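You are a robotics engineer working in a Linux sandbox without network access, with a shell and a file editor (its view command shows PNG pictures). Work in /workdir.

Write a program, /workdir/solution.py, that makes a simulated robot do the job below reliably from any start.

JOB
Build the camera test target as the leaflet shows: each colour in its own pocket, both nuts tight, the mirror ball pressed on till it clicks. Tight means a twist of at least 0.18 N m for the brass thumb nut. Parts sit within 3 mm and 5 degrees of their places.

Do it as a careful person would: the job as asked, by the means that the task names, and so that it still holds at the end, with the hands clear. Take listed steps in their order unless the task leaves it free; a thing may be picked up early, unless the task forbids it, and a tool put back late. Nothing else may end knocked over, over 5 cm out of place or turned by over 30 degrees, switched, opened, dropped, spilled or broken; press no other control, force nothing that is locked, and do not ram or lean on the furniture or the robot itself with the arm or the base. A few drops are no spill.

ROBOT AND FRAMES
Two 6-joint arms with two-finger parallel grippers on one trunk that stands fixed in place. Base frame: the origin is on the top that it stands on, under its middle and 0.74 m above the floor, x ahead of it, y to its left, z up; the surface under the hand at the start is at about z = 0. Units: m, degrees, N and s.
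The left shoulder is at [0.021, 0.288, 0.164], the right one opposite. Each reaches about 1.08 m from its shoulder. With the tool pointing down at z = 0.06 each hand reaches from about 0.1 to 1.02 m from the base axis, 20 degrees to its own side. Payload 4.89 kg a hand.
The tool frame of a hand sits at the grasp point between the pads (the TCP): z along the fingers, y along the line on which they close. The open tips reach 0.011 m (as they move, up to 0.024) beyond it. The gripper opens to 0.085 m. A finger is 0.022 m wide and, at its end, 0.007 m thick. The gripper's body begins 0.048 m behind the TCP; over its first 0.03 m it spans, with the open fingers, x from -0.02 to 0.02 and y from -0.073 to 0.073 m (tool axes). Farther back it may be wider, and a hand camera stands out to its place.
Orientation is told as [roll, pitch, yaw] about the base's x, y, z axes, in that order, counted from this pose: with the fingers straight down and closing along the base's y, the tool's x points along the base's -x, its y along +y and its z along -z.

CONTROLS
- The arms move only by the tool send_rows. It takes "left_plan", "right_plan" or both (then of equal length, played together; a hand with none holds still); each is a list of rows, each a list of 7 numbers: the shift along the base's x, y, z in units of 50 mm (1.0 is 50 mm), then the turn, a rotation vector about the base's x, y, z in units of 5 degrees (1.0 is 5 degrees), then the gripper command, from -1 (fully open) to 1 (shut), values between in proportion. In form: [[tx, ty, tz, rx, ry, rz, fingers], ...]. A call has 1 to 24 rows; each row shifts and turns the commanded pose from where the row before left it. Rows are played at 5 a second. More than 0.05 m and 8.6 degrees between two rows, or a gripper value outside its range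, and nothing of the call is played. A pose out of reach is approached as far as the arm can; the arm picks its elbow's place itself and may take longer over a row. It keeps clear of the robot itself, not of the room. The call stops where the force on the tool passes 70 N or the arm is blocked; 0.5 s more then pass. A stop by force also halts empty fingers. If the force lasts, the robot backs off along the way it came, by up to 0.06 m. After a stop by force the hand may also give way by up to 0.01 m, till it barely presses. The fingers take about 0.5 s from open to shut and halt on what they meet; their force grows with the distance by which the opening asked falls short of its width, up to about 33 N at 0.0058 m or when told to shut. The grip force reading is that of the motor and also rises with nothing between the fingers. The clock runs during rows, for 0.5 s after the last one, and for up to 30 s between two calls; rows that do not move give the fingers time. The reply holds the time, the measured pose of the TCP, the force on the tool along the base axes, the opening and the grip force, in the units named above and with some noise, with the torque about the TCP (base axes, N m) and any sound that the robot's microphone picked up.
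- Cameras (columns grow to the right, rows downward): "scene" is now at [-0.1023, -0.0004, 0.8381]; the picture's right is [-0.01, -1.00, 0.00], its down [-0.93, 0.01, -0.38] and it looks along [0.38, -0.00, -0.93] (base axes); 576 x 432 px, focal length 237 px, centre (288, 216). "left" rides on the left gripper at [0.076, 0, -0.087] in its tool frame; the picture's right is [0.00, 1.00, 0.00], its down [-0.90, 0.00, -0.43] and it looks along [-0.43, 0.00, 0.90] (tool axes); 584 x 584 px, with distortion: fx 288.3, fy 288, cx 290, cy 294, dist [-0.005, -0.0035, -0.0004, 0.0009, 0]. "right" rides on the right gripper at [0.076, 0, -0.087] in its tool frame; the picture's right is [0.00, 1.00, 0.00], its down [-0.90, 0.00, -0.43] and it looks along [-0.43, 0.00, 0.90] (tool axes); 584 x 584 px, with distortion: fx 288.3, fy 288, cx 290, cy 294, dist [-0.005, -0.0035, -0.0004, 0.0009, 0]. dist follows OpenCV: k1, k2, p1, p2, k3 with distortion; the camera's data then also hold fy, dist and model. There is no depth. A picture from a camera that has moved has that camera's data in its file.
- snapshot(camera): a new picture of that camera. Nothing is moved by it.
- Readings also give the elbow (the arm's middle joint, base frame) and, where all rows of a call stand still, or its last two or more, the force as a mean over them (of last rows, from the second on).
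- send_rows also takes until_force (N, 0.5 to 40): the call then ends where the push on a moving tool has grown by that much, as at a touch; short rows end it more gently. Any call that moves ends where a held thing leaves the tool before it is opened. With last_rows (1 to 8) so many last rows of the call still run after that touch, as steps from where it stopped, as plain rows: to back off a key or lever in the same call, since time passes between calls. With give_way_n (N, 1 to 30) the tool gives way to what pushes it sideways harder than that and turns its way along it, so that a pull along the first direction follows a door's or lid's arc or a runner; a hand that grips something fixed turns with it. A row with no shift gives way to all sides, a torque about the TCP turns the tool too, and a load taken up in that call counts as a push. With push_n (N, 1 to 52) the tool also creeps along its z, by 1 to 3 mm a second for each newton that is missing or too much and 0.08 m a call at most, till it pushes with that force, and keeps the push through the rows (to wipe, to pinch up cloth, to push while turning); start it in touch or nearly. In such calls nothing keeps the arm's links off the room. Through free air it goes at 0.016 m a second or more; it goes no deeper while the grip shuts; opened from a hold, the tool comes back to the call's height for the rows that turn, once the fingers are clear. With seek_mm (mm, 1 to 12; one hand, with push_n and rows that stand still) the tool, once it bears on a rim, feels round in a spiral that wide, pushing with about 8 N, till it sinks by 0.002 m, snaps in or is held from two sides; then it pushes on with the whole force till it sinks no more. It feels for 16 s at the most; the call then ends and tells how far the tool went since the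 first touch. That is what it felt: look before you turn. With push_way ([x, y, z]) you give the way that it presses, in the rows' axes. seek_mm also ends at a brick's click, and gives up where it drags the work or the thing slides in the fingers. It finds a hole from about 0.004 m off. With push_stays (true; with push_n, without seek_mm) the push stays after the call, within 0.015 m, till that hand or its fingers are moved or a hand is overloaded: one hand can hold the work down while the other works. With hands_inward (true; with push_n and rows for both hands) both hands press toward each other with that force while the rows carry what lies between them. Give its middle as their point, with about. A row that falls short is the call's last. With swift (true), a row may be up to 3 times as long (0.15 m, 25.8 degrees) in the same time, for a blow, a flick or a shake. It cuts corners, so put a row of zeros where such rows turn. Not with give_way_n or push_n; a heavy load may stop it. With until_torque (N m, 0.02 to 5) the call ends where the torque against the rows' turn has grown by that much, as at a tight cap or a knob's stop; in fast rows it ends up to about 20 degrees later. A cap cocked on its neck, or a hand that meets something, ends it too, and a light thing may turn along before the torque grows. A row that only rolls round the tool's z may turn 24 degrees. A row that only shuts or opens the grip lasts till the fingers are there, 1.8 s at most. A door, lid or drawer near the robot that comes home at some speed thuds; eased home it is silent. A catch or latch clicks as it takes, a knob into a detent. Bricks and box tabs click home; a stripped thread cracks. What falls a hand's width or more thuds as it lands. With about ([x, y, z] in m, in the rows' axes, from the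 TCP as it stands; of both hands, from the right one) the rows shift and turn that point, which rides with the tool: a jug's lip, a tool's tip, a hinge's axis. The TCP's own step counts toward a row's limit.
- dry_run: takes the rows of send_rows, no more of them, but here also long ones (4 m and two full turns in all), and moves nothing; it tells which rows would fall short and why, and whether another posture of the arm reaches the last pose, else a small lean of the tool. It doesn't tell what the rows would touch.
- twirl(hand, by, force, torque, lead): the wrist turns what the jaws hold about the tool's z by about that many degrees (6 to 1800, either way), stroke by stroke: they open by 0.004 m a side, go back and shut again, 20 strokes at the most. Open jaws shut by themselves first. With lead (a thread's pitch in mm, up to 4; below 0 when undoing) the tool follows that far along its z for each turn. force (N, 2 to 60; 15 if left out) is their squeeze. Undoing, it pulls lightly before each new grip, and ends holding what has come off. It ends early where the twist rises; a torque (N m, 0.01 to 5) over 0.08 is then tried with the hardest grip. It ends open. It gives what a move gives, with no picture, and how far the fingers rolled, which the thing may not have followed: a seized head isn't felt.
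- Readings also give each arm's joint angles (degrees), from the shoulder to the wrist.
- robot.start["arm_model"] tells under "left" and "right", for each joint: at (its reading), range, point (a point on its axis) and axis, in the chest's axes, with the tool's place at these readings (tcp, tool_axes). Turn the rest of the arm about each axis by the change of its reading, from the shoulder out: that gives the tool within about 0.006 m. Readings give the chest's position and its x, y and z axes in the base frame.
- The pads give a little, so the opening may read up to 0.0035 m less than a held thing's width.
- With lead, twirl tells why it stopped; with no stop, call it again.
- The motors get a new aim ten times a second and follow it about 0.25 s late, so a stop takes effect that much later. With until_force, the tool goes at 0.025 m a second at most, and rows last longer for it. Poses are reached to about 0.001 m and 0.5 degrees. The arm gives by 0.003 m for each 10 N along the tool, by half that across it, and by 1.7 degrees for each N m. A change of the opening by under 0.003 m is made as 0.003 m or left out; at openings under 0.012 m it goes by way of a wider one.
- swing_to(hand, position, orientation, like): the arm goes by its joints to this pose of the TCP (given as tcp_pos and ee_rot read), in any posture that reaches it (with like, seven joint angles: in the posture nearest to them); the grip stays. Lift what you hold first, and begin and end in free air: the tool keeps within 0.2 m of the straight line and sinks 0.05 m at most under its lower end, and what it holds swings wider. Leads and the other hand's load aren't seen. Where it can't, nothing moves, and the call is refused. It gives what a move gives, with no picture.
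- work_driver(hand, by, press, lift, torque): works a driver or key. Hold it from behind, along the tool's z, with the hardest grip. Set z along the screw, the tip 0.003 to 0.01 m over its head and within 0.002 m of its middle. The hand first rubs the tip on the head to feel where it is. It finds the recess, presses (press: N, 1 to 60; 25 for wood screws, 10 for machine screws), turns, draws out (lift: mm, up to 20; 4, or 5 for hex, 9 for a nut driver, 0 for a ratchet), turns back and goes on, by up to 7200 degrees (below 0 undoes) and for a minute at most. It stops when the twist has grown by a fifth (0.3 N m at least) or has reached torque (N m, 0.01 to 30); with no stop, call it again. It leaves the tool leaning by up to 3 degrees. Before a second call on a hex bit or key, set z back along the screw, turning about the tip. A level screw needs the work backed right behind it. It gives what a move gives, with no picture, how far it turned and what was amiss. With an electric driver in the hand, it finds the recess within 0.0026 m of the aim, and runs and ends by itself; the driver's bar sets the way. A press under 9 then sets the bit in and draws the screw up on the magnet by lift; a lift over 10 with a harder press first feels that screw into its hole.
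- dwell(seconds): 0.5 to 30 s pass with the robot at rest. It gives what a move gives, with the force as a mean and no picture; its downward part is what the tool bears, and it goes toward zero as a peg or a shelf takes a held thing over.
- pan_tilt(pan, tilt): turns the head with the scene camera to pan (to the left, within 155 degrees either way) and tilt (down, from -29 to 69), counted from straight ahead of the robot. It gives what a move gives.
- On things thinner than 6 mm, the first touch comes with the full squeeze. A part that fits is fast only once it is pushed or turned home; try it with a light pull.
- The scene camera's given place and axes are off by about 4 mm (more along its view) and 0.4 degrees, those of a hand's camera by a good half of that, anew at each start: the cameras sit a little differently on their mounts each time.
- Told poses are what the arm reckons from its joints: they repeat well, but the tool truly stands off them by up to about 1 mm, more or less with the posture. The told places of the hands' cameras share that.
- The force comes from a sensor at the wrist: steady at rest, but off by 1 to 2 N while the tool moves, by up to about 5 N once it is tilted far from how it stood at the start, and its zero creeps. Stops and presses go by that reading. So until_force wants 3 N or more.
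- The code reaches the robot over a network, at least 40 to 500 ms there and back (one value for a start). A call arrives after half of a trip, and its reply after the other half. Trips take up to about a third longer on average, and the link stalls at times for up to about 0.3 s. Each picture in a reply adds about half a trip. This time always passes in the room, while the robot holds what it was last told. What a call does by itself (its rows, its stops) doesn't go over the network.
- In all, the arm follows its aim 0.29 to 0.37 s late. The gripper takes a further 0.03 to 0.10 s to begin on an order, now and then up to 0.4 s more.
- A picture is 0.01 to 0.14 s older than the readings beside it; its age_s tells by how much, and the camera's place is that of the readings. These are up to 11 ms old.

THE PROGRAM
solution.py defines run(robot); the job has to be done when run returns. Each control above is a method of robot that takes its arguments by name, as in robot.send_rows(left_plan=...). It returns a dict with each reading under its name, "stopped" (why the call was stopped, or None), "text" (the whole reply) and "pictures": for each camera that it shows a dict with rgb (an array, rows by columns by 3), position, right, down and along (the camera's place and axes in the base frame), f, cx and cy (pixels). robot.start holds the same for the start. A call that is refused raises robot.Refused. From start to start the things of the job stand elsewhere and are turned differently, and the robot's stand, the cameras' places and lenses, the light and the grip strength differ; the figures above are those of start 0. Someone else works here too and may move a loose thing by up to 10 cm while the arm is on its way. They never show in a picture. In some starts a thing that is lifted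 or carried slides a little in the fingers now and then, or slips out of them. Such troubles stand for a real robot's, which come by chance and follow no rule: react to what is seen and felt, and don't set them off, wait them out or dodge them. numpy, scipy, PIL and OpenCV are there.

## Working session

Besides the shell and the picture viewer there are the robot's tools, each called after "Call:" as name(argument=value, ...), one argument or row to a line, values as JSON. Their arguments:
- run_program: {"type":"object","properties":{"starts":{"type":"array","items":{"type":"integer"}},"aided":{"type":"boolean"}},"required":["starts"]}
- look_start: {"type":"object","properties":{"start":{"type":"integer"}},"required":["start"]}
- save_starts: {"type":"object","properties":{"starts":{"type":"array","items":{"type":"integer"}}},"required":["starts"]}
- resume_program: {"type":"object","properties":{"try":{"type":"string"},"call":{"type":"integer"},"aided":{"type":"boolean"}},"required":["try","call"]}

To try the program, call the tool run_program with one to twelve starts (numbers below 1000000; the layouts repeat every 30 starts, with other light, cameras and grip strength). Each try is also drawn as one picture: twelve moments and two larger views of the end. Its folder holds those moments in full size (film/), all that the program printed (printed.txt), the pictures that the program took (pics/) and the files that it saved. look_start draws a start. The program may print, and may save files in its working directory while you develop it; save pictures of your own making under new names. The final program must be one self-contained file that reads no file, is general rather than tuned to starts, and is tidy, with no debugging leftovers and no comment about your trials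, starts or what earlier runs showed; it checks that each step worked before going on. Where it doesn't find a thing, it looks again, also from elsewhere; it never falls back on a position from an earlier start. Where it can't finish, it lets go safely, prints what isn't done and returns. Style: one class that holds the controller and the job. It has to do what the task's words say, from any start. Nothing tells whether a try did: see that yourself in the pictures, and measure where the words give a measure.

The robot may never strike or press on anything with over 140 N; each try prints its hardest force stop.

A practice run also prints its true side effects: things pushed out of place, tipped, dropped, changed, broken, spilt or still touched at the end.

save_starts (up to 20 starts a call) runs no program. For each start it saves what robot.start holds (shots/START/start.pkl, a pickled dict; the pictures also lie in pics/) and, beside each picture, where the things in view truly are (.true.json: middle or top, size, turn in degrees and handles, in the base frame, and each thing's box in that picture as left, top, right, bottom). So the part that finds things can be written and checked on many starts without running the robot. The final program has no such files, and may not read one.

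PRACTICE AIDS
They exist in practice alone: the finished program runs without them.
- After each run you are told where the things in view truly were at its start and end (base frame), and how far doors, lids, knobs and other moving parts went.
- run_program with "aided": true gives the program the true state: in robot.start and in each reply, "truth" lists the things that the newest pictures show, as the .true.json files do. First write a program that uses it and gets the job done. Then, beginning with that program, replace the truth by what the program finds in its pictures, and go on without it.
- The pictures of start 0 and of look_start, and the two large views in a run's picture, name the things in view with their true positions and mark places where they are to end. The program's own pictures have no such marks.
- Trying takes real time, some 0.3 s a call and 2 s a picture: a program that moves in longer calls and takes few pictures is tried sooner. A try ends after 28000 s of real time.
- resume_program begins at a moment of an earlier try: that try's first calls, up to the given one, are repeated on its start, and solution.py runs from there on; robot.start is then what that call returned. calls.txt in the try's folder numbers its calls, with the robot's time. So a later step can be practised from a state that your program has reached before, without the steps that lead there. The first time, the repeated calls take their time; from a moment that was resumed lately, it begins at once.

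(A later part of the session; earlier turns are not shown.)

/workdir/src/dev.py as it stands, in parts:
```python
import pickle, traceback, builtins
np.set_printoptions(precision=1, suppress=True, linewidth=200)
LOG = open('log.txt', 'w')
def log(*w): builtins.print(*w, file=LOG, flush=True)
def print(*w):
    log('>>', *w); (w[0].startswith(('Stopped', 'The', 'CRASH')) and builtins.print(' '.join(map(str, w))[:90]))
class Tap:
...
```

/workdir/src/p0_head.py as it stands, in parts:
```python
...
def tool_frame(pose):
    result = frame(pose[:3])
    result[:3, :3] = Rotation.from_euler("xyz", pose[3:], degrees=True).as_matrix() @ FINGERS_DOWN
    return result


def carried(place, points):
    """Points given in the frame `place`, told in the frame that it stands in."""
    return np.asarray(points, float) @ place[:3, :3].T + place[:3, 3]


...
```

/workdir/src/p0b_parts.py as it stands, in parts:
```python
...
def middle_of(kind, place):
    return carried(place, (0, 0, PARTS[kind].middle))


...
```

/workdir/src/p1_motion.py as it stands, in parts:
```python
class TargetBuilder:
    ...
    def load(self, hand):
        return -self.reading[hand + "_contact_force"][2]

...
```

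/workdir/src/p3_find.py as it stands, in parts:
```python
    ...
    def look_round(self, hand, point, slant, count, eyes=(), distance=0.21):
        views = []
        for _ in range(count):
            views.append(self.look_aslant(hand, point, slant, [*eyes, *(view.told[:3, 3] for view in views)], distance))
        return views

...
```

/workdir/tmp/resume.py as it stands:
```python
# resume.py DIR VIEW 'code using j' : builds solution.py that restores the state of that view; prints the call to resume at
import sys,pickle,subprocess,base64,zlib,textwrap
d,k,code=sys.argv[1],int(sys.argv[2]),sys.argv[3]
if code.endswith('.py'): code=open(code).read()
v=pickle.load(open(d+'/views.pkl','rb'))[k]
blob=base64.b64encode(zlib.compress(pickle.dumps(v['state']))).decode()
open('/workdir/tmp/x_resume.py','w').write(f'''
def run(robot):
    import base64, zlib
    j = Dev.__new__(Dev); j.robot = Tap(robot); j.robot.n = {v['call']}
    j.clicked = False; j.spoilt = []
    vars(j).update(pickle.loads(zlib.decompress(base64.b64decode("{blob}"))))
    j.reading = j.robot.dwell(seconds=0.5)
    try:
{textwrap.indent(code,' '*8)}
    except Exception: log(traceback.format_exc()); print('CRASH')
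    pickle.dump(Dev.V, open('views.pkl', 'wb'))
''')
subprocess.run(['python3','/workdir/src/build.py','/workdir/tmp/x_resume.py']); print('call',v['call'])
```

View /workdir/tmp/a.png

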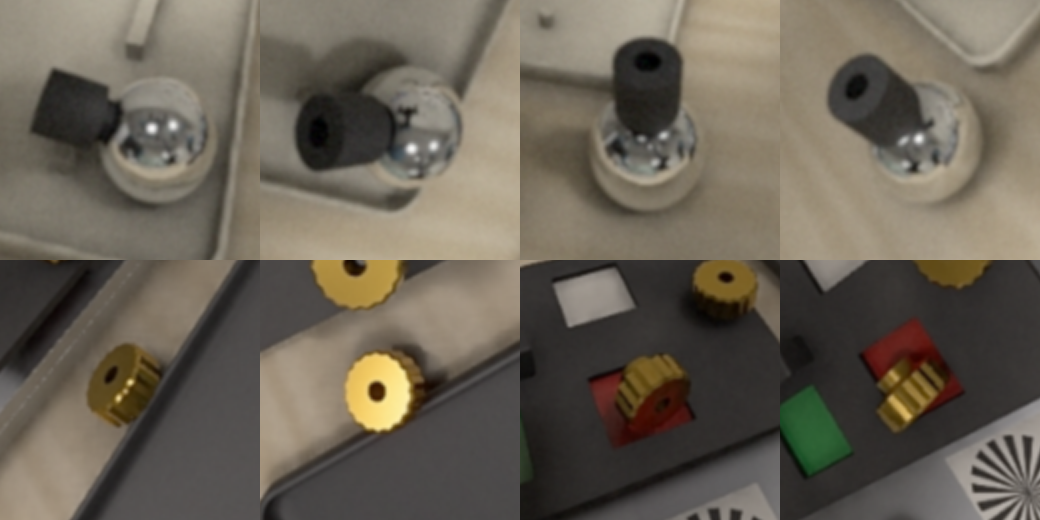

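```bash
cd /workdir && python3 - <<'E'
import json,glob,numpy as np
R={}
for s in range(30):
    for f in glob.glob(f'/workdir/shots/{s}/**/*scene*.true.json',recursive=True):
        T=json.load(open(f)); T=T if isinstance(T,list) else T.get('things',T)
        for t in T:
            if any(k in t['name'] for k in ('tub','leaflet','tray','folded')): R.setdefault(t['name'],[]).append([*t['centre'],*t['size'],t['yaw']])
np.set_printoptions(precision=3,suppress=True)
for k,v in R.items(): v=np.array(v); print(k,len(v),v.min(0),v.max(0))
E
cat > tmp/c1.py <<'E'
hand = 'left'
real = j.robot.__getattr__
class T2(Tap):
    def __getattr__(s, n):
        f = Tap.__getattr__(s, n)
        def g(**k):
            o = f(**k)
            if n == 'dry_run': log('DRY', len(k['left_plan']), o['text'][:300])
            if n == 'send_rows': log('ROWS', len(k['left_plan']), o['left_tcp_pos'], o['left_ee_rot'], o['stopped'], o['text'].split('chest axes')[-1][55:500])
            return o
        return g
j.robot.__class__ = T2
spot = middle_of('nut', j.places['first nut']) if 'first nut' in j.places else np.array([.198, .391, .014])
eye = carried(tool_frame(j.aim[hand]), j.mount[hand][:3, 3])
r0 = j.route
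def route(h, g, l):
    w = r0(h, g, l); log('route', g, None if w is None else len(w)); return w
j.route = route
j.look_round(hand, spot, 35, 2, [eye])
E
sed -i 's/np.set_printoptions(precision=1/np.set_printoptions(precision=2/' src/dev.py; python3 tmp/resume.py runs/030_start12 66 tmp/c1.py; python3 tmp/resume.py runs/030_start12 68 tmp/c1.py
```

```text
target leaflet 30 [  0.481  -0.055   0.133   0.42    0.193   0.265 -98.   ] [  0.617   0.07    0.133   0.42    0.193   0.265 -80.   ]
blue washing tub 30 [  0.515  -0.48    0.043   0.3     0.23    0.085 -90.   ] [  0.565  -0.33    0.043   0.3     0.23    0.085 -90.   ]
block tray 13 [  0.241  -0.344   0.006   0.26    0.2     0.012 -96.   ] [  0.321  -0.207   0.006   0.26    0.2     0.012 -82.   ]
mask tray 18 [  0.242   0.214   0.008   0.26    0.2     0.015 -99.   ] [  0.313   0.365   0.008   0.26    0.2     0.015 -83.   ]
folded blue t-shirt 22 [  0.535   0.386   0.031   0.189   0.229   0.021 -89.   ] [  0.585   0.535   0.031   0.189   0.229   0.021 -89.   ]
folded red t-shirt 11 [  0.545   0.439   0.01    0.189   0.229   0.021 -91.   ] [  0.595   0.539   0.01    0.189   0.229   0.021 -91.   ]
call 374
call 381
```

Call:
resume_program(
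  try="030_start12",
  call=381,
  aided=true,
)

```text
start 12: the program ran to its end; ended at 416 s after 4 calls; force stops 0; side effects: none; picture: runs/031_start12/film.png
truly, at the start (base frame, m): target base middle [0.261, 0.029, 0.02], turned -22.0 degrees; red block middle [0.239, -0.234, 0.013], turned 4.0 degrees; green block middle [0.309, -0.327, 0.013], turned -92.0 degrees; blue block middle [0.234, -0.172, 0.013], turned -92.0 degrees; white block middle [0.3, -0.232, 0.013], turned -72.0 degrees; grey block middle [0.229, -0.324, 0.013], turned -92.0 degrees; yellow block middle [0.313, -0.175, 0.013], turned -92.0 degrees; window mask middle [0.293, 0.314, 0.025], turned -89.0 degrees; brass thumb nut middle [0.19, 0.387, 0.012], turned -89.0 degrees; brass thumb nut middle [0.191, 0.317, 0.012], turned -89.0 degrees; mirror ball middle [0.188, 0.242, 0.035], turned -89.0 degrees; target leaflet middle [0.543, 0.021, 0.133], turned -85.0 degrees; yellow t-shirt middle [0.518, -0.371, 0.036], its own corners (two of the hem, then the upper outer ends) [[0.439, -0.375, 0.005], [0.511, -0.367, 0.005], [0.567, -0.469, 0.005], [0.463, -0.294, 0.005]], the middle of its top edge [0.602, -0.394, 0.009], 20% lying open; blue washing tub middle [0.515, -0.38, 0.043], turned -90.0 degrees; folded blue t-shirt middle [0.535, 0.485, 0.031], turned -89.0 degrees; folded red t-shirt middle [0.545, 0.489, 0.01], turned -91.0 degrees
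truly, at the end (base frame, m): target base middle [0.261, 0.029, 0.02], turned -22.0 degrees; red block middle [0.211, 0.054, 0.019], turned -112.0 degrees; green block middle [0.262, 0.032, 0.019], turned -112.0 degrees; blue block middle [0.314, 0.011, 0.019], turned -112.0 degrees; white block middle [0.19, 0.001, 0.019], turned -112.0 degrees; grey block middle [0.242, -0.02, 0.019], turned -112.0 degrees; yellow block middle [0.294, -0.04, 0.019], turned 158.0 degrees; window mask middle [0.252, 0.006, 0.038], turned -22.0 degrees; brass thumb nut middle [0.199, 0.392, 0.012], turned -70.0 degrees; brass thumb nut middle [0.191, 0.317, 0.012], turned -89.0 degrees; mirror ball middle [0.188, 0.242, 0.035], turned -89.0 degrees; mask tray middle [0.255, 0.313, 0.008], turned -89.0 degrees; folded blue t-shirt middle [0.535, 0.485, 0.031], turned -89.0 degrees; folded red t-shirt middle [0.545, 0.489, 0.01], turned -91.0 degrees; yellow t-shirt middle [0.518, -0.371, 0.036], its own corners (two of the hem, then the upper outer ends) [[0.439, -0.375, 0.005], [0.511, -0.367, 0.005], [0.567, -0.469, 0.005], [0.463, -0.294, 0.005]], the middle of its top edge [0.602, -0.394, 0.009], 20% lying open; blue washing tub middle [0.515, -0.38, 0.043], turned -90.0 degrees
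CRASH
```

```bash
cd /workdir && cat runs/031*/log.txt | cut -c1-420 | head -40
```

```text
DRY 5 every row is in reach
route [  0.27   0.46   0.1  -30.    15.    10.  ] 3
DRY 5 every row is in reach
route [  0.27   0.46   0.1  -30.    15.    10.  ] 3
ROWS 21 [0.2636, 0.4154, 0.14] [-1.4, 0.6, 24.3] None 
Traceback (most recent call last):
  File "solution.py", line 1556, in run
    j.look_round(hand, spot, 35, 2, [eye])
    ~~~~~~~~~~~~^^^^^^^^^^^^^^^^^^^^^^^^^^
  File "solution.py", line 753, in look_round
    views.append(self.look_aslant(hand, point, slant, [*eyes, *(view.told[:3, 3] for view in views)], distance))
                 ~~~~~~~~~~~~~~~~^^^^^^^^^^^^^^^^^^^^^^^^^^^^^^^^^^^^^^^^^^^^^^^^^^^^^^^^^^^^^^^^^^^^^^^^^^^^^^
  File "solution.py", line 748, in look_aslant
    return self.look_at(hand, point, sorted(choices, key=cost)[:150], distance)
           ~~~~~~~~~~~~^^^^^^^^^^^^^^^^^^^^^^^^^^^^^^^^^^^^^^^^^^^^^^^^^^^^^^^^
  File "solution.py", line 723, in look_at
    self.travel(hand, poses[best])
    ~~~~~~~~~~~^^^^^^^^^^^^^^^^^^^
  File "solution.py", line 479, in travel
    raise RuntimeError(f"the hand stopped on its way ({stopped})")
RuntimeError: the hand stopped on its way (out of reach)

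>> CRASH
```

```bash
cd /workdir && wc -l src/*.py && cat src/build.py
```

```text
    6 src/build.py
   78 src/dev.py
  224 src/p0_head.py
  107 src/p0b_parts.py
  158 src/p1_motion.py
  214 src/p2_sight.py
  282 src/p3_find.py
  466 src/p4_job.py
 1535 total
import glob,sys
s=''.join(open(f).read() for f in sorted(glob.glob('/workdir/src/p*.py')))
if 'final' not in sys.argv: s+=open('/workdir/src/dev.py').read()
for a in sys.argv[1:]:
    if a.endswith('.py'): s+=open(a).read()
open('/workdir/solution.py','w').write(s); compile(s,'s','exec')
```

```bash
cd /workdir && cat src/p0_head.py src/p0b_parts.py
```

```text
"""Builds the camera test target: six colour blocks, the window mask, two thumb nuts and the mirror ball.

A hand's pose is [x, y, z, roll, pitch, yaw] in m and degrees. A part's place is a 4 x 4 frame at the
middle of its foot. The base's own x runs along its long side and its y toward the stars.
"""
import itertools
import re
from types import SimpleNamespace

import cv2
import numpy as np
from scipy.optimize import least_squares, linear_sum_assignment
from scipy.spatial.transform import Rotation

SIDE = {"left": 1, "right": -1}
FINGERS_DOWN = np.diag([-1.0, 1.0, -1.0])
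OPEN = 0.085
YAW_RANGE = {"left": (-165, 95), "right": (-95, 165)}
ARM_AXIS = {"left": (0.06, 0.42), "right": (0.06, -0.42)}
LEAN_RANGE = (-35, 62)
WRIST = (0, 0, -0.242)
CLEAR_RAY = np.array([-0.096, 0.0, 0.995])

PLATE_TOP = 0.017
POCKETS = {
    "blue block": (0.056, 0.004, 0.010), "green block": (0.0, 0.004, 0.010), "red block": (-0.056, 0.004, 0.010),
    "yellow block": (0.056, -0.052, 0.010), "grey block": (0.0, -0.052, 0.010), "white block": (-0.056, -0.052, 0.010),
}
STUDS = {"first nut": (-0.104, -0.024, 0.038), "second nut": (0.104, -0.024, 0.038)}
SEATS = {**POCKETS, "mask": (0.0, -0.024, 0.028), **STUDS, "ball": (0.0, 0.066, 0.028)}
COLOURS = {  # red, green and blue, as shares of the star labels' white
    "blue block": (0.21, 0.28, 0.68), "green block": (0.21, 0.64, 0.30), "red block": (0.74, 0.19, 0.18),
    "yellow block": (0.92, 0.77, 0.12), "grey block": (0.52, 0.52, 0.53), "white block": (0.97, 0.97, 0.96),
    **{name: (0.75, 0.56, 0.16) for name in STUDS},
}
PITCH = 0.001
FREE_TURNS = 5.3  # till a nut nearly bears on the mask
MOST_TURNS = 7
TWISTS = (0, 0.09, 0.26, 0.5)  # N m, given to both nuts by turns
TIGHT = 0.33
BLOCK_ROUNDING = 0.0017
NUT_RADIUS = 0.0123
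BALL_RADIUS = 0.020
BALL_HEIGHT = 0.042
STEM_RADIUS = 0.011


def frame(position=(0, 0, 0), turn=(0, 0, 0)):
    """The frame with this origin and this rotation vector (radians)."""
    result = np.eye(4)
    result[:3, :3] = cv2.Rodrigues(np.array(turn, float))[0]
    result[:3, 3] = position
    return result


def tool_frame(pose):
    result = frame(pose[:3])
    result[:3, :3] = Rotation.from_euler("xyz", pose[3:], degrees=True).as_matrix() @ FINGERS_DOWN
    return result


def carried(place, points):
    """Points given in the frame `place`, told in the frame that it stands in."""
    return np.asarray(points, float) @ place[:3, :3].T + place[:3, 3]


def inverse(place):
    return np.linalg.inv(place)


def wrap(angle, period=360):
    return (angle + period / 2) % period - period / 2


def heading(place):
    return np.degrees(np.arctan2(place[1, 0], place[0, 0]))


def tilt(place):
    return np.degrees(np.arccos(np.clip(place[2, 2], -1, 1)))


def apart(first, second):
    return np.linalg.norm(first[:2, 3] - second[:2, 3])


def raised(pose, by):
    return pose + [0, 0, by, 0, 0, 0]


def corners(box):
    return np.array(list(itertools.product(*box)))


def gripper_boxes(opening):
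    """Boxes in the tool frame round the fingers, their links and the palm, then the body, camera and wrist."""
    half = opening / 2
    tip = fingertip_reach(opening)
    boxes = []
    for side in (-1, 1):
        for thick, inner, outer, back, front in (
                (0.011, half, half + 0.008, tip - 0.038, tip),
                (0.012, half, half + 0.017, tip - 0.050, tip - 0.021),
                (0.018, half, min(half + 0.032, 0.073), -0.06, tip - 0.040),
                (0.020, min(half, 0.02), 0.066, -0.07, tip - 0.056)):
            boxes.append([(-thick, thick), sorted((side * inner, side * outer)), (back, front)])
    boxes += [[(-0.02, 0.02), (-0.073, 0.073), (-0.078, -0.048)], [(-0.04, 0.04), (-0.05, 0.05), (-0.16, -0.07)],
              [(0.04, 0.10), (-0.03, 0.03), (-0.12, -0.07)], [(-0.06, 0.06), (-0.06, 0.06), (-0.31, -0.16)]]
    return np.array(boxes)


# An outline is an array of edge points, a row each: position, direction along the edge, the side from
# which it shows (zero: from all sides), and 1 for fine detail that only a close fit may use.

def rim(points, outward, shows=0):
    along = np.c_[-outward[:, 1], outward[:, 0], np.zeros(len(points))]
    return np.c_[points, along, shows * outward, np.zeros(len(points))]


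def rectangle(middle, width, depth, spacing, shows=0):
    sides = []
    for outward, reach, length in (((1, 0, 0), width, depth), ((-1, 0, 0), width, depth),
                                   ((0, 1, 0), depth, width), ((0, -1, 0), depth, width)):
        along = np.linspace(0.003 - length / 2, length / 2 - 0.003, int(length / spacing))[:, None]
        points = np.add(middle, np.multiply(outward, reach / 2)) + along * [outward[1], outward[0], 0]
        sides.append(rim(points, np.tile(outward, (len(points), 1)), shows))
    return np.vstack(sides)


def circle(middle, radius, count, shows=0):
    angles = np.arange(count) * 2 * np.pi / count
    outward = np.c_[np.cos(angles), np.sin(angles), np.zeros(count)]
    return rim(np.add(middle, radius * outward), outward, shows)


def star(middle):
    rays = np.vstack([circle(middle, radius, 36) for radius in (0.015, 0.019)])
    rays[:, 3:6] = np.c_[rays[:, 4], -rays[:, 3], rays[:, 5]]
    rays[:, 9] = 1
    return np.vstack([rays, rectangle(middle, 0.046, 0.046, 0.006)])


def placed_outline(place, outline):
    turned = outline[:, :9].reshape(-1, 3, 3) @ place[:3, :3].T
    turned[:, 0] += place[:3, 3]
    return np.c_[turned.reshape(-1, 9), outline[:, 9]]


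def mask_outline():
    edges = []
    for level, shows in ((0.004, -1), (0.0, 1)):
        edges.append(rectangle((0, 0, level), 0.232, 0.112, 0.006, shows))
        edges += [rectangle((x, y, level), 0.03, 0.03, 0.006, -shows)
                  for x in (-0.056, 0, 0.056) for y in (-0.028, 0.028)]
    return np.vstack(edges)


def block_outline(eye, creases=True):
    """The block's rounded edges as seen from `eye`; creases are those between two faces in view."""
    middle, half = np.array([0, 0, 0.009]), np.array([0.018, 0.018, 0.009]) - BLOCK_ROUNDING
    edges = []
    for along, signs in itertools.product(np.eye(3), itertools.product((-1, 1), repeat=2)):
        faces = np.eye(3)[along == 0] * np.array(signs)[:, None]
        axis = middle + half * faces.sum(0)
        seen = faces @ (eye - axis)
        crease = seen.min() > 0
        if seen.max() > 0 and (not crease or (creases and not along[2])):
            outward = faces.sum(0) if crease else np.abs(seen[::-1]) @ faces
            steps = np.arange(-half @ along + 0.0015, half @ along, 0.003)[:, None]
            points = axis + BLOCK_ROUNDING * outward / np.linalg.norm(outward) + steps * along
            edges.append(np.c_[points, np.tile([*along, 0, 0, 0, 0], (len(points), 1))])
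    return np.vstack(edges)


def sunk_block_outline(eye):
    outline = block_outline(eye)
    return outline[outline[:, 2] > 0.012]


def cylinder_outline(eye, radius, low, high, rims):
    """The flanks of an upright cylinder as seen from `eye`, and its rims at the given levels."""
    edges = [circle((0, 0, level), radius, int(3000 * radius), (eye[2] > level) != (level == high)) for level in rims]
    for side in (-1, 1):
        angle = np.arctan2(eye[1], eye[0]) + side * np.arccos(min(radius / np.hypot(*eye[:2]), 1))
        edges.append([[radius * np.cos(angle), radius * np.sin(angle), level, 0, 0, 1, 0, 0, 0, 0]
                      for level in np.arange(low + 0.0015, high - 0.001, 0.0015)])
    return np.vstack(edges)


def nut_outline(eye):
    """The knurled head, the hole and as much of the boss as the head leaves free, as seen from `eye`."""
    boss = cylinder_outline(eye, 0.007, 0, 0.006, (0,))
    if eye[2] > 0.006:
        crossing = boss[:, :2] + (eye[:2] - boss[:, :2]) * (0.006 - boss[:, 2:3]) / (eye[2] - boss[:, 2:3])
        boss = boss[np.linalg.norm(crossing, axis=1) > NUT_RADIUS + 0.001]
    hole = circle((0, 0, 0.016 * (eye[2] > 0.008)), 0.0032, 14)
    return np.vstack([cylinder_outline(eye, NUT_RADIUS, 0.0063, 0.0157, (0.0063, 0.0157)), hole, boss])


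def ball_outline(eye):
    """The sphere's outline as seen from `eye`, and as much of the stem's as the sphere leaves free."""
    toward = eye - [0, 0, BALL_HEIGHT]
    facing = frame((0, 0, BALL_HEIGHT), Rotation.align_vectors([toward], [[0, 0, 1]])[0].as_rotvec())
    ratio = BALL_RADIUS / np.linalg.norm(toward)
    sphere = circle((0, 0, BALL_RADIUS * ratio), BALL_RADIUS * np.sqrt(1 - ratio ** 2), 48)
    stem = cylinder_outline(eye, STEM_RADIUS, 0, 0.023, (0,))
    rays = (eye - stem[:, :3]) / np.linalg.norm(eye - stem[:, :3], axis=1, keepdims=True)
    free = np.linalg.norm(np.cross(toward, rays), axis=1) > BALL_RADIUS + 0.0015
    return np.vstack([placed_outline(facing, sphere), stem[free]])


def lattice(width, depth, levels, spacing):
    xs, ys = (np.linspace(-length / 2, length / 2, int(length / spacing) + 2) for length in (width, depth))
    return corners([xs, ys, levels])


def rings(*sections):
    """Points on circles about the z axis, each given by its level and radius."""
    return np.vstack([circle((0, 0, level), radius, 4 + int(700 * radius))[:, :3] for level, radius in sections])


OUTLINES = {"ball": ball_outline, "nut": nut_outline, "block": block_outline, "sunk block": sunk_block_outline,
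            "held block": lambda eye: block_outline(eye, creases=False)}

# outline: edges that are searched for, those at the height `face` first; period: turn after which it looks the same;
# feet: heights at which it may stand; plain: the least rating of a real one; body: points all over it;
# middle: its centre's height; rests: tilts in which it can lie; radius: its reach round its axis;
# width, approach, release: openings; hold: where the tool's axis crosses its own; floor: the fingertips' height
# over its foot; leans: the tool's leans about the closing line, best first;
# lead: how far above its seat it first meets the base; play: how far above its seat it counts as home.
PARTS = {
    "base": SimpleNamespace(face=0, period=360, yaw_step=2, feet=(0,), plain=0.55),
    "pocket": SimpleNamespace(outline=rectangle((0, 0, 0.007), 0.038, 0.038, 0.004)),
    "block": SimpleNamespace(
        outline=rectangle((0, 0, 0.018), 0.0355, 0.0355, 0.004),
        face=0.018, period=90, yaw_step=6, feet=(0.003, 0.010, 0.017, 0.027), plain=0.5,
        body=lattice(0.036, 0.036, (0, 0.009, 0.018), 0.008), middle=0.009, rests=(30, 90), radius=0.026,
        width=0.036, approach=0.050, release=0.043, hold=0.015, floor=0.009, leans=(0, 10, 20, 28, 35, -15, -28, 42),
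        lead=0.007, play=0.002),
    "mask": SimpleNamespace(
        outline=mask_outline(), face=0.004, period=180, yaw_step=2, feet=(0.002, 0.013, 0.026, 0.036), plain=0.55,
        body=np.vstack([lattice(0.232, 0.112, (0, 0.004), 0.014), lattice(0.046, 0.012, (0.012, 0.02), 0.007)]),
        middle=0.002, rests=(10,), radius=0.13,
        width=0.012, approach=0.030, release=0.026, hold=0.013, floor=0.007, leans=(0, 10, -10, 20, -20, 30, -30),
        lead=0.013, play=0.003),
    "nut": SimpleNamespace(
        outline=np.vstack([circle((0, 0, 0.016), NUT_RADIUS, 32), circle((0, 0, 0.016), 0.0032, 12)]),
        face=0.016, period=0, yaw_step=1, feet=(-0.002, 0.004, 0.010, 0.017, 0.024, 0.032, 0.038), plain=0.45,
        body=rings((0, 0.007), (0.006, 0.0128), (0.016, 0.0128), (0.016, 0.005)),
        middle=0.010, rests=(47, 90, 180), radius=0.013,
        width=0.025, approach=0.040, release=0.034, hold=0.011, floor=0.004, leans=(25, 30, 35, 15, 0, -15, -28, 42),
        lead=0.003, play=0.0015),
    "ball": SimpleNamespace(
        outline=circle((0, 0, BALL_HEIGHT), BALL_RADIUS, 48),
        face=0, period=0, yaw_step=1, feet=(-0.02, -0.012, -0.004, 0.004, 0.012, 0.020, 0.028), plain=0.27,
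        body=rings((0, 0.011), (0.012, 0.011), (0.026, 0.012), (0.034, 0.0183), (0.042, 0.02), (0.05, 0.0183),
                   (0.058, 0.012), (0.062, 0.003)),
        middle=BALL_HEIGHT, rests=(55, 77, 100), radius=0.02,
        width=0.039, approach=0.060, release=0.055, hold=BALL_HEIGHT, floor=0.026, leans=(-10, -16, 0, -22, -28, -34),
        lead=0.009, play=0.005),
}


def kind_of(name):
    return name.split()[-1]


def middle_of(kind, place):
    return carried(place, (0, 0, PARTS[kind].middle))


def facing(place, yaw, period):
    """The same place, told with the one of its like sides in front that is nearest to `yaw`."""
    turn = yaw - heading(place)
    return place @ frame(turn=(0, 0, np.radians(turn - wrap(turn, period) if period else turn)))


def levelled(place):
    return frame(place[:3, 3], (0, 0, np.radians(heading(place))))


def toppled(place):
    return tilt(place) > 25


def closing_yaw(kind, place):
    """A yaw at which the jaws meet the part square, and the turn after which they do so again (0: any)."""
    if toppled(place) and tilt(place) < 160 and kind != "mask":
        if kind == "block":
            side = place[:3, np.abs(place[2, :2]).argmin()]
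            return np.degrees(np.arctan2(-side[0], side[1])), 180
        return np.degrees(np.arctan2(place[1, 2], place[0, 2])), 180
    return heading(place), PARTS[kind].period


def upright_lean(held):
    """The lean in which the hand holds the part upright that has this place in the tool frame."""
    return wrap(180 - np.degrees(np.arctan2(held[0, 2], held[2, 2])))


def pose_of(tool, near):
    """The hand's pose for a tool frame, its angles unwound to lie nearest to those of the pose `near`."""
    angles = Rotation.from_matrix(tool[:3, :3] @ FINGERS_DOWN).as_euler("xyz", degrees=True)
    return np.r_[tool[:3, 3], near[3:] + wrap(angles - near[3:])]


def angle_between(first, second):
    return np.degrees(np.arctan2(np.linalg.norm(np.cross(first, second)), np.dot(first, second)))


def fingertip_reach(opening):
    return np.interp(opening, [0.03, 0.05, 0.07, OPEN], [0.024, 0.0214, 0.0165, 0.011])


def grip_depth(room, lean):
    """How far the fingertips may pass a point that has so much room under it."""
    return (room - 0.009 * abs(np.sin(np.radians(lean)))) / np.cos(np.radians(lean))


def grip_pose(kind, place, yaw, lean):
    """The hand's pose, with this yaw and lean, whose jaws lie round the part at this place."""
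    part = PARTS[kind]
    hold, tool = carried(place, (0, 0, part.hold)), tool_frame([0, 0, 0, 0, lean, yaw])
    depth = grip_depth(part.hold - part.floor, lean)
    if toppled(place):
        upright = min(abs(upright_lean(inverse(tool) @ place)), 45)
        depth = min(max(grip_depth(part.hold - part.floor, upright), 0.004),
                    grip_depth(hold[2] - carried(place, part.body)[:, 2].min() - 0.0022, lean))
    return np.r_[hold + (depth - fingertip_reach(part.width)) * tool[:3, 2], 0, lean, yaw]
```

```bash
cd /workdir && cat src/p1_motion.py
```

```text
class TargetBuilder:
    def __init__(self, robot):
        self.robot = robot
        self.reading = robot.start
        self.aim = {hand: np.r_[robot.start[hand + "_tcp_pos"], robot.start[hand + "_ee_rot"]] for hand in SIDE}
        self.opening = {hand: OPEN for hand in SIDE}
        self.mount = {hand: inverse(tool_frame(self.aim[hand])) @ self.camera_frame(robot.start["pictures"][hand])
                      for hand in SIDE}
        self.correction = {hand: np.eye(4) for hand in SIDE}
        self.calibrated = set()
        self.seated = set()
        self.mask_on_base = None
        self.white = {}
        self.base = None
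        self.places = {}
        self.homes = {}
        self.rear = 0.385
        self.working = None
        self.held = None
        self.turns = {name: 0 for name in STUDS}
        self.unloaded = 0
        self.clicked = False
        self.spoilt = []

    # ---------------------------------------------------------------- moving

    def measured(self, hand):
        pose = np.r_[self.reading[hand + "_tcp_pos"], self.reading[hand + "_ee_rot"]]
        pose[3:] = self.aim[hand][3:] + wrap(pose[3:] - self.aim[hand][3:])
        return pose

    def gap(self, hand):
        return self.reading[hand + "_finger_gap"]

    def load(self, hand):
        return -self.reading[hand + "_contact_force"][2]

    def path(self, hand, goals, step, turn):
        """Poses from the commanded one through the goals, at most `step` m and `turn` degrees apart."""
        poses = [self.aim[hand]]
        for goal in goals:
            start, change = poses[-1], goal - poses[-1]
            count = int(np.ceil(max(np.linalg.norm(change[:3]) / step, np.abs(change[3:]).sum() / turn, 1)))
            poses += [start + change * k / count for k in range(1, count + 1)]
        return np.array(poses)

    def rows(self, hand, poses):
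        turns = Rotation.from_euler("xyz", poses[:, 3:], degrees=True)
        turns = (turns[1:] * turns[:-1].inv()).as_rotvec(degrees=True)
        fingers = np.full(len(turns), 1 - 2 * self.opening[hand] / OPEN)
        return np.c_[np.diff(poses[:, :3], axis=0) / 0.05, turns / 5, fingers].tolist()

    def move(self, hand, *goals, opening=None, step=0.045, turn=8.0, rest=0, **options):
        """Leads the hand through the goals; returns why it stopped short, or None."""
        if opening is not None:
            self.opening[hand] = opening
        goals = list(goals or [self.aim[hand]])
        poses = self.path(hand, goals + goals[-1:] * rest, step, turn)
        for first in range(0, len(poses) - 1, 24):
            part = poses[first:first + 25]
            self.reading = self.robot.send_rows(**{hand + "_plan": self.rows(hand, part)}, **options)
            self.aim[hand] = part[-1]
            self.clicked |= re.search("heard.*(snap|click)", self.reading["text"]) is not None
            stopped = self.reading["stopped"] or ("out of reach" if "out of reach" in self.reading["text"] else None)
            if stopped:
                self.aim[hand] = self.measured(hand)
                return stopped
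        error = self.measured(hand) - self.aim[hand]
        self.aim[hand] = self.aim[hand] + 0.35 * error
        return None

    def reachable(self, hand, *goals):
        poses = self.path(hand, goals, 0.25, 45)
        return "every row is in reach" in self.robot.dry_run(**{hand + "_plan": self.rows(hand, poses)})["text"]

    def view_pose(self, hand, point, angles, distance):
        """The pose from which the hand's camera has the point in the part of its picture that is free of fingers."""
        axes = tool_frame(np.r_[0, 0, 0, angles])[:3, :3]
        return np.r_[point - axes @ (self.mount[hand][:3, 3] + distance * CLEAR_RAY), angles]

    def seat(self, name):
        """The part's place on the base; that of a nut sinks as it is turned."""
        x, y, z = SEATS[name]
        return self.base @ frame((x, y, z - PITCH * min(self.turns.get(name, 0), MOST_TURNS)))

    def known_places(self):
        return {**self.places, **{name: self.seat(name) for name in self.seated}}

    def obstacles(self, but=None):
        """Points on the base and on the parts, as far as they are known."""
        clouds = [np.empty((0, 3))]
        if self.base is not None:
            pins = [rings((0.027, 0.011 if name == "ball" else 0.006), (0.034, 0.003), (0.041, 0.003)) + [*SEATS[name][:2], 0]
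                    for name in (*STUDS, "ball")]
            clouds.append(carried(self.base, np.vstack(pins + [lattice(0.236, 0.18, (PLATE_TOP - 0.003,), 0.014)])))
        clouds += [carried(place, PARTS[kind_of(name)].body) for name, place in self.known_places().items() if name != but]
        return np.vstack(clouds)

    def rear_risk(self, pose, opening):
        """How far (mm) the hand or its load reaches into the room that the leaflet and the tub may take up."""
        points = np.vstack([corners(box) for box in gripper_boxes(opening)])
        if self.held is not None:
            points = np.vstack([points, carried(self.held.place, PARTS[self.held.kind].body[::5])])
        x, y, z = carried(tool_frame(pose), points).T
        leaflet = np.minimum.reduce([x - self.rear - 0.5 * z, 0.29 - z, 0.34 - np.abs(y)])
        tub = np.minimum.reduce([x - max(self.rear, 0.40), 0.10 - z, -0.16 - y])
        return 1000 * max(leaflet.max(), tub.max(), 0)

    def crowding(self, pose, opening, cloud):
        """How much (mm) the hand lacks of a safe distance from the points on its way down to the pose."""
        boxes = gripper_boxes(opening)
        points = np.vstack([carried(inverse(tool_frame(raised(pose, up))), cloud) for up in (0, 0.012, 0.03)])
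        points = points[(points[:, 2] < 0.03) & (np.abs(points[:, :2]).max(1) < 0.11), None]
        outside = np.maximum(boxes[:, :, 0] - points, points - boxes[:, :, 1])
        distance = np.linalg.norm(np.maximum(outside, 0), axis=2) + np.minimum(outside.max(2), 0)
        return 1000 * max(0.005 - distance.min(initial=1), 0)

    def strain(self, hand, pose):
        """How much (mm) the wrist lacks of the distance that it needs from the arm's own foot."""
        wrist = carried(tool_frame(pose), WRIST)
        return 1000 * max(0.265 - np.linalg.norm(wrist[:2] - ARM_AXIS[hand]), 0)

    def route(self, hand, goal, level):
        """Waypoints up to the level, across and down to the goal; by a bend toward the robot if that is safer."""
        start = self.aim[hand]
        high = max(level, start[2], goal[2])
        first, last = raised(start, high - start[2]), raised(goal, high - goal[2])
        routes = [[first, last, goal]]
        for x, up in ((0.28, 0.0), (0.22, 0.0), (0.28, 0.06), (0.34, 0.0)):
            middle = np.r_[x, np.clip((start[1] + goal[1]) / 2, -0.2, 0.2), high + up]
            routes.append([first, np.r_[middle, start[3:]], np.r_[middle, 0, 0, (start[5] + goal[5]) / 2],
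                           np.r_[middle, goal[3:]], last, goal])
        risks = [round(max(self.rear_risk(pose, self.opening[hand]) for pose in self.path(hand, way, 0.05, 15)) / 5)
                 for way in routes]
        for k in np.argsort(risks, kind="stable"):
            if self.reachable(hand, *routes[k]):
                return routes[k]
        return None

    def travel(self, hand, goal, level=0.14, opening=None):
        """Brings the hand to rest at the goal, with the other one out of the way."""
        self.work_with(hand)
        way = self.route(hand, goal, level)
        if way is None:
            raise RuntimeError("no way leads there")
        stopped = self.move(hand, *way, opening=opening, rest=3)
        if stopped:
            raise RuntimeError(f"the hand stopped on its way ({stopped})")

    def park(self, hand):
        goal = np.array([0.34, 0.56 * SIDE[hand], 0.37, 0, 0, 0])
        self.move(hand, *(self.route(hand, goal, 0.37) or [raised(self.aim[hand], 0.1), goal]))

    def work_with(self, hand):
        if self.working not in (None, hand):
            self.park(self.working)
        self.working = hand
```

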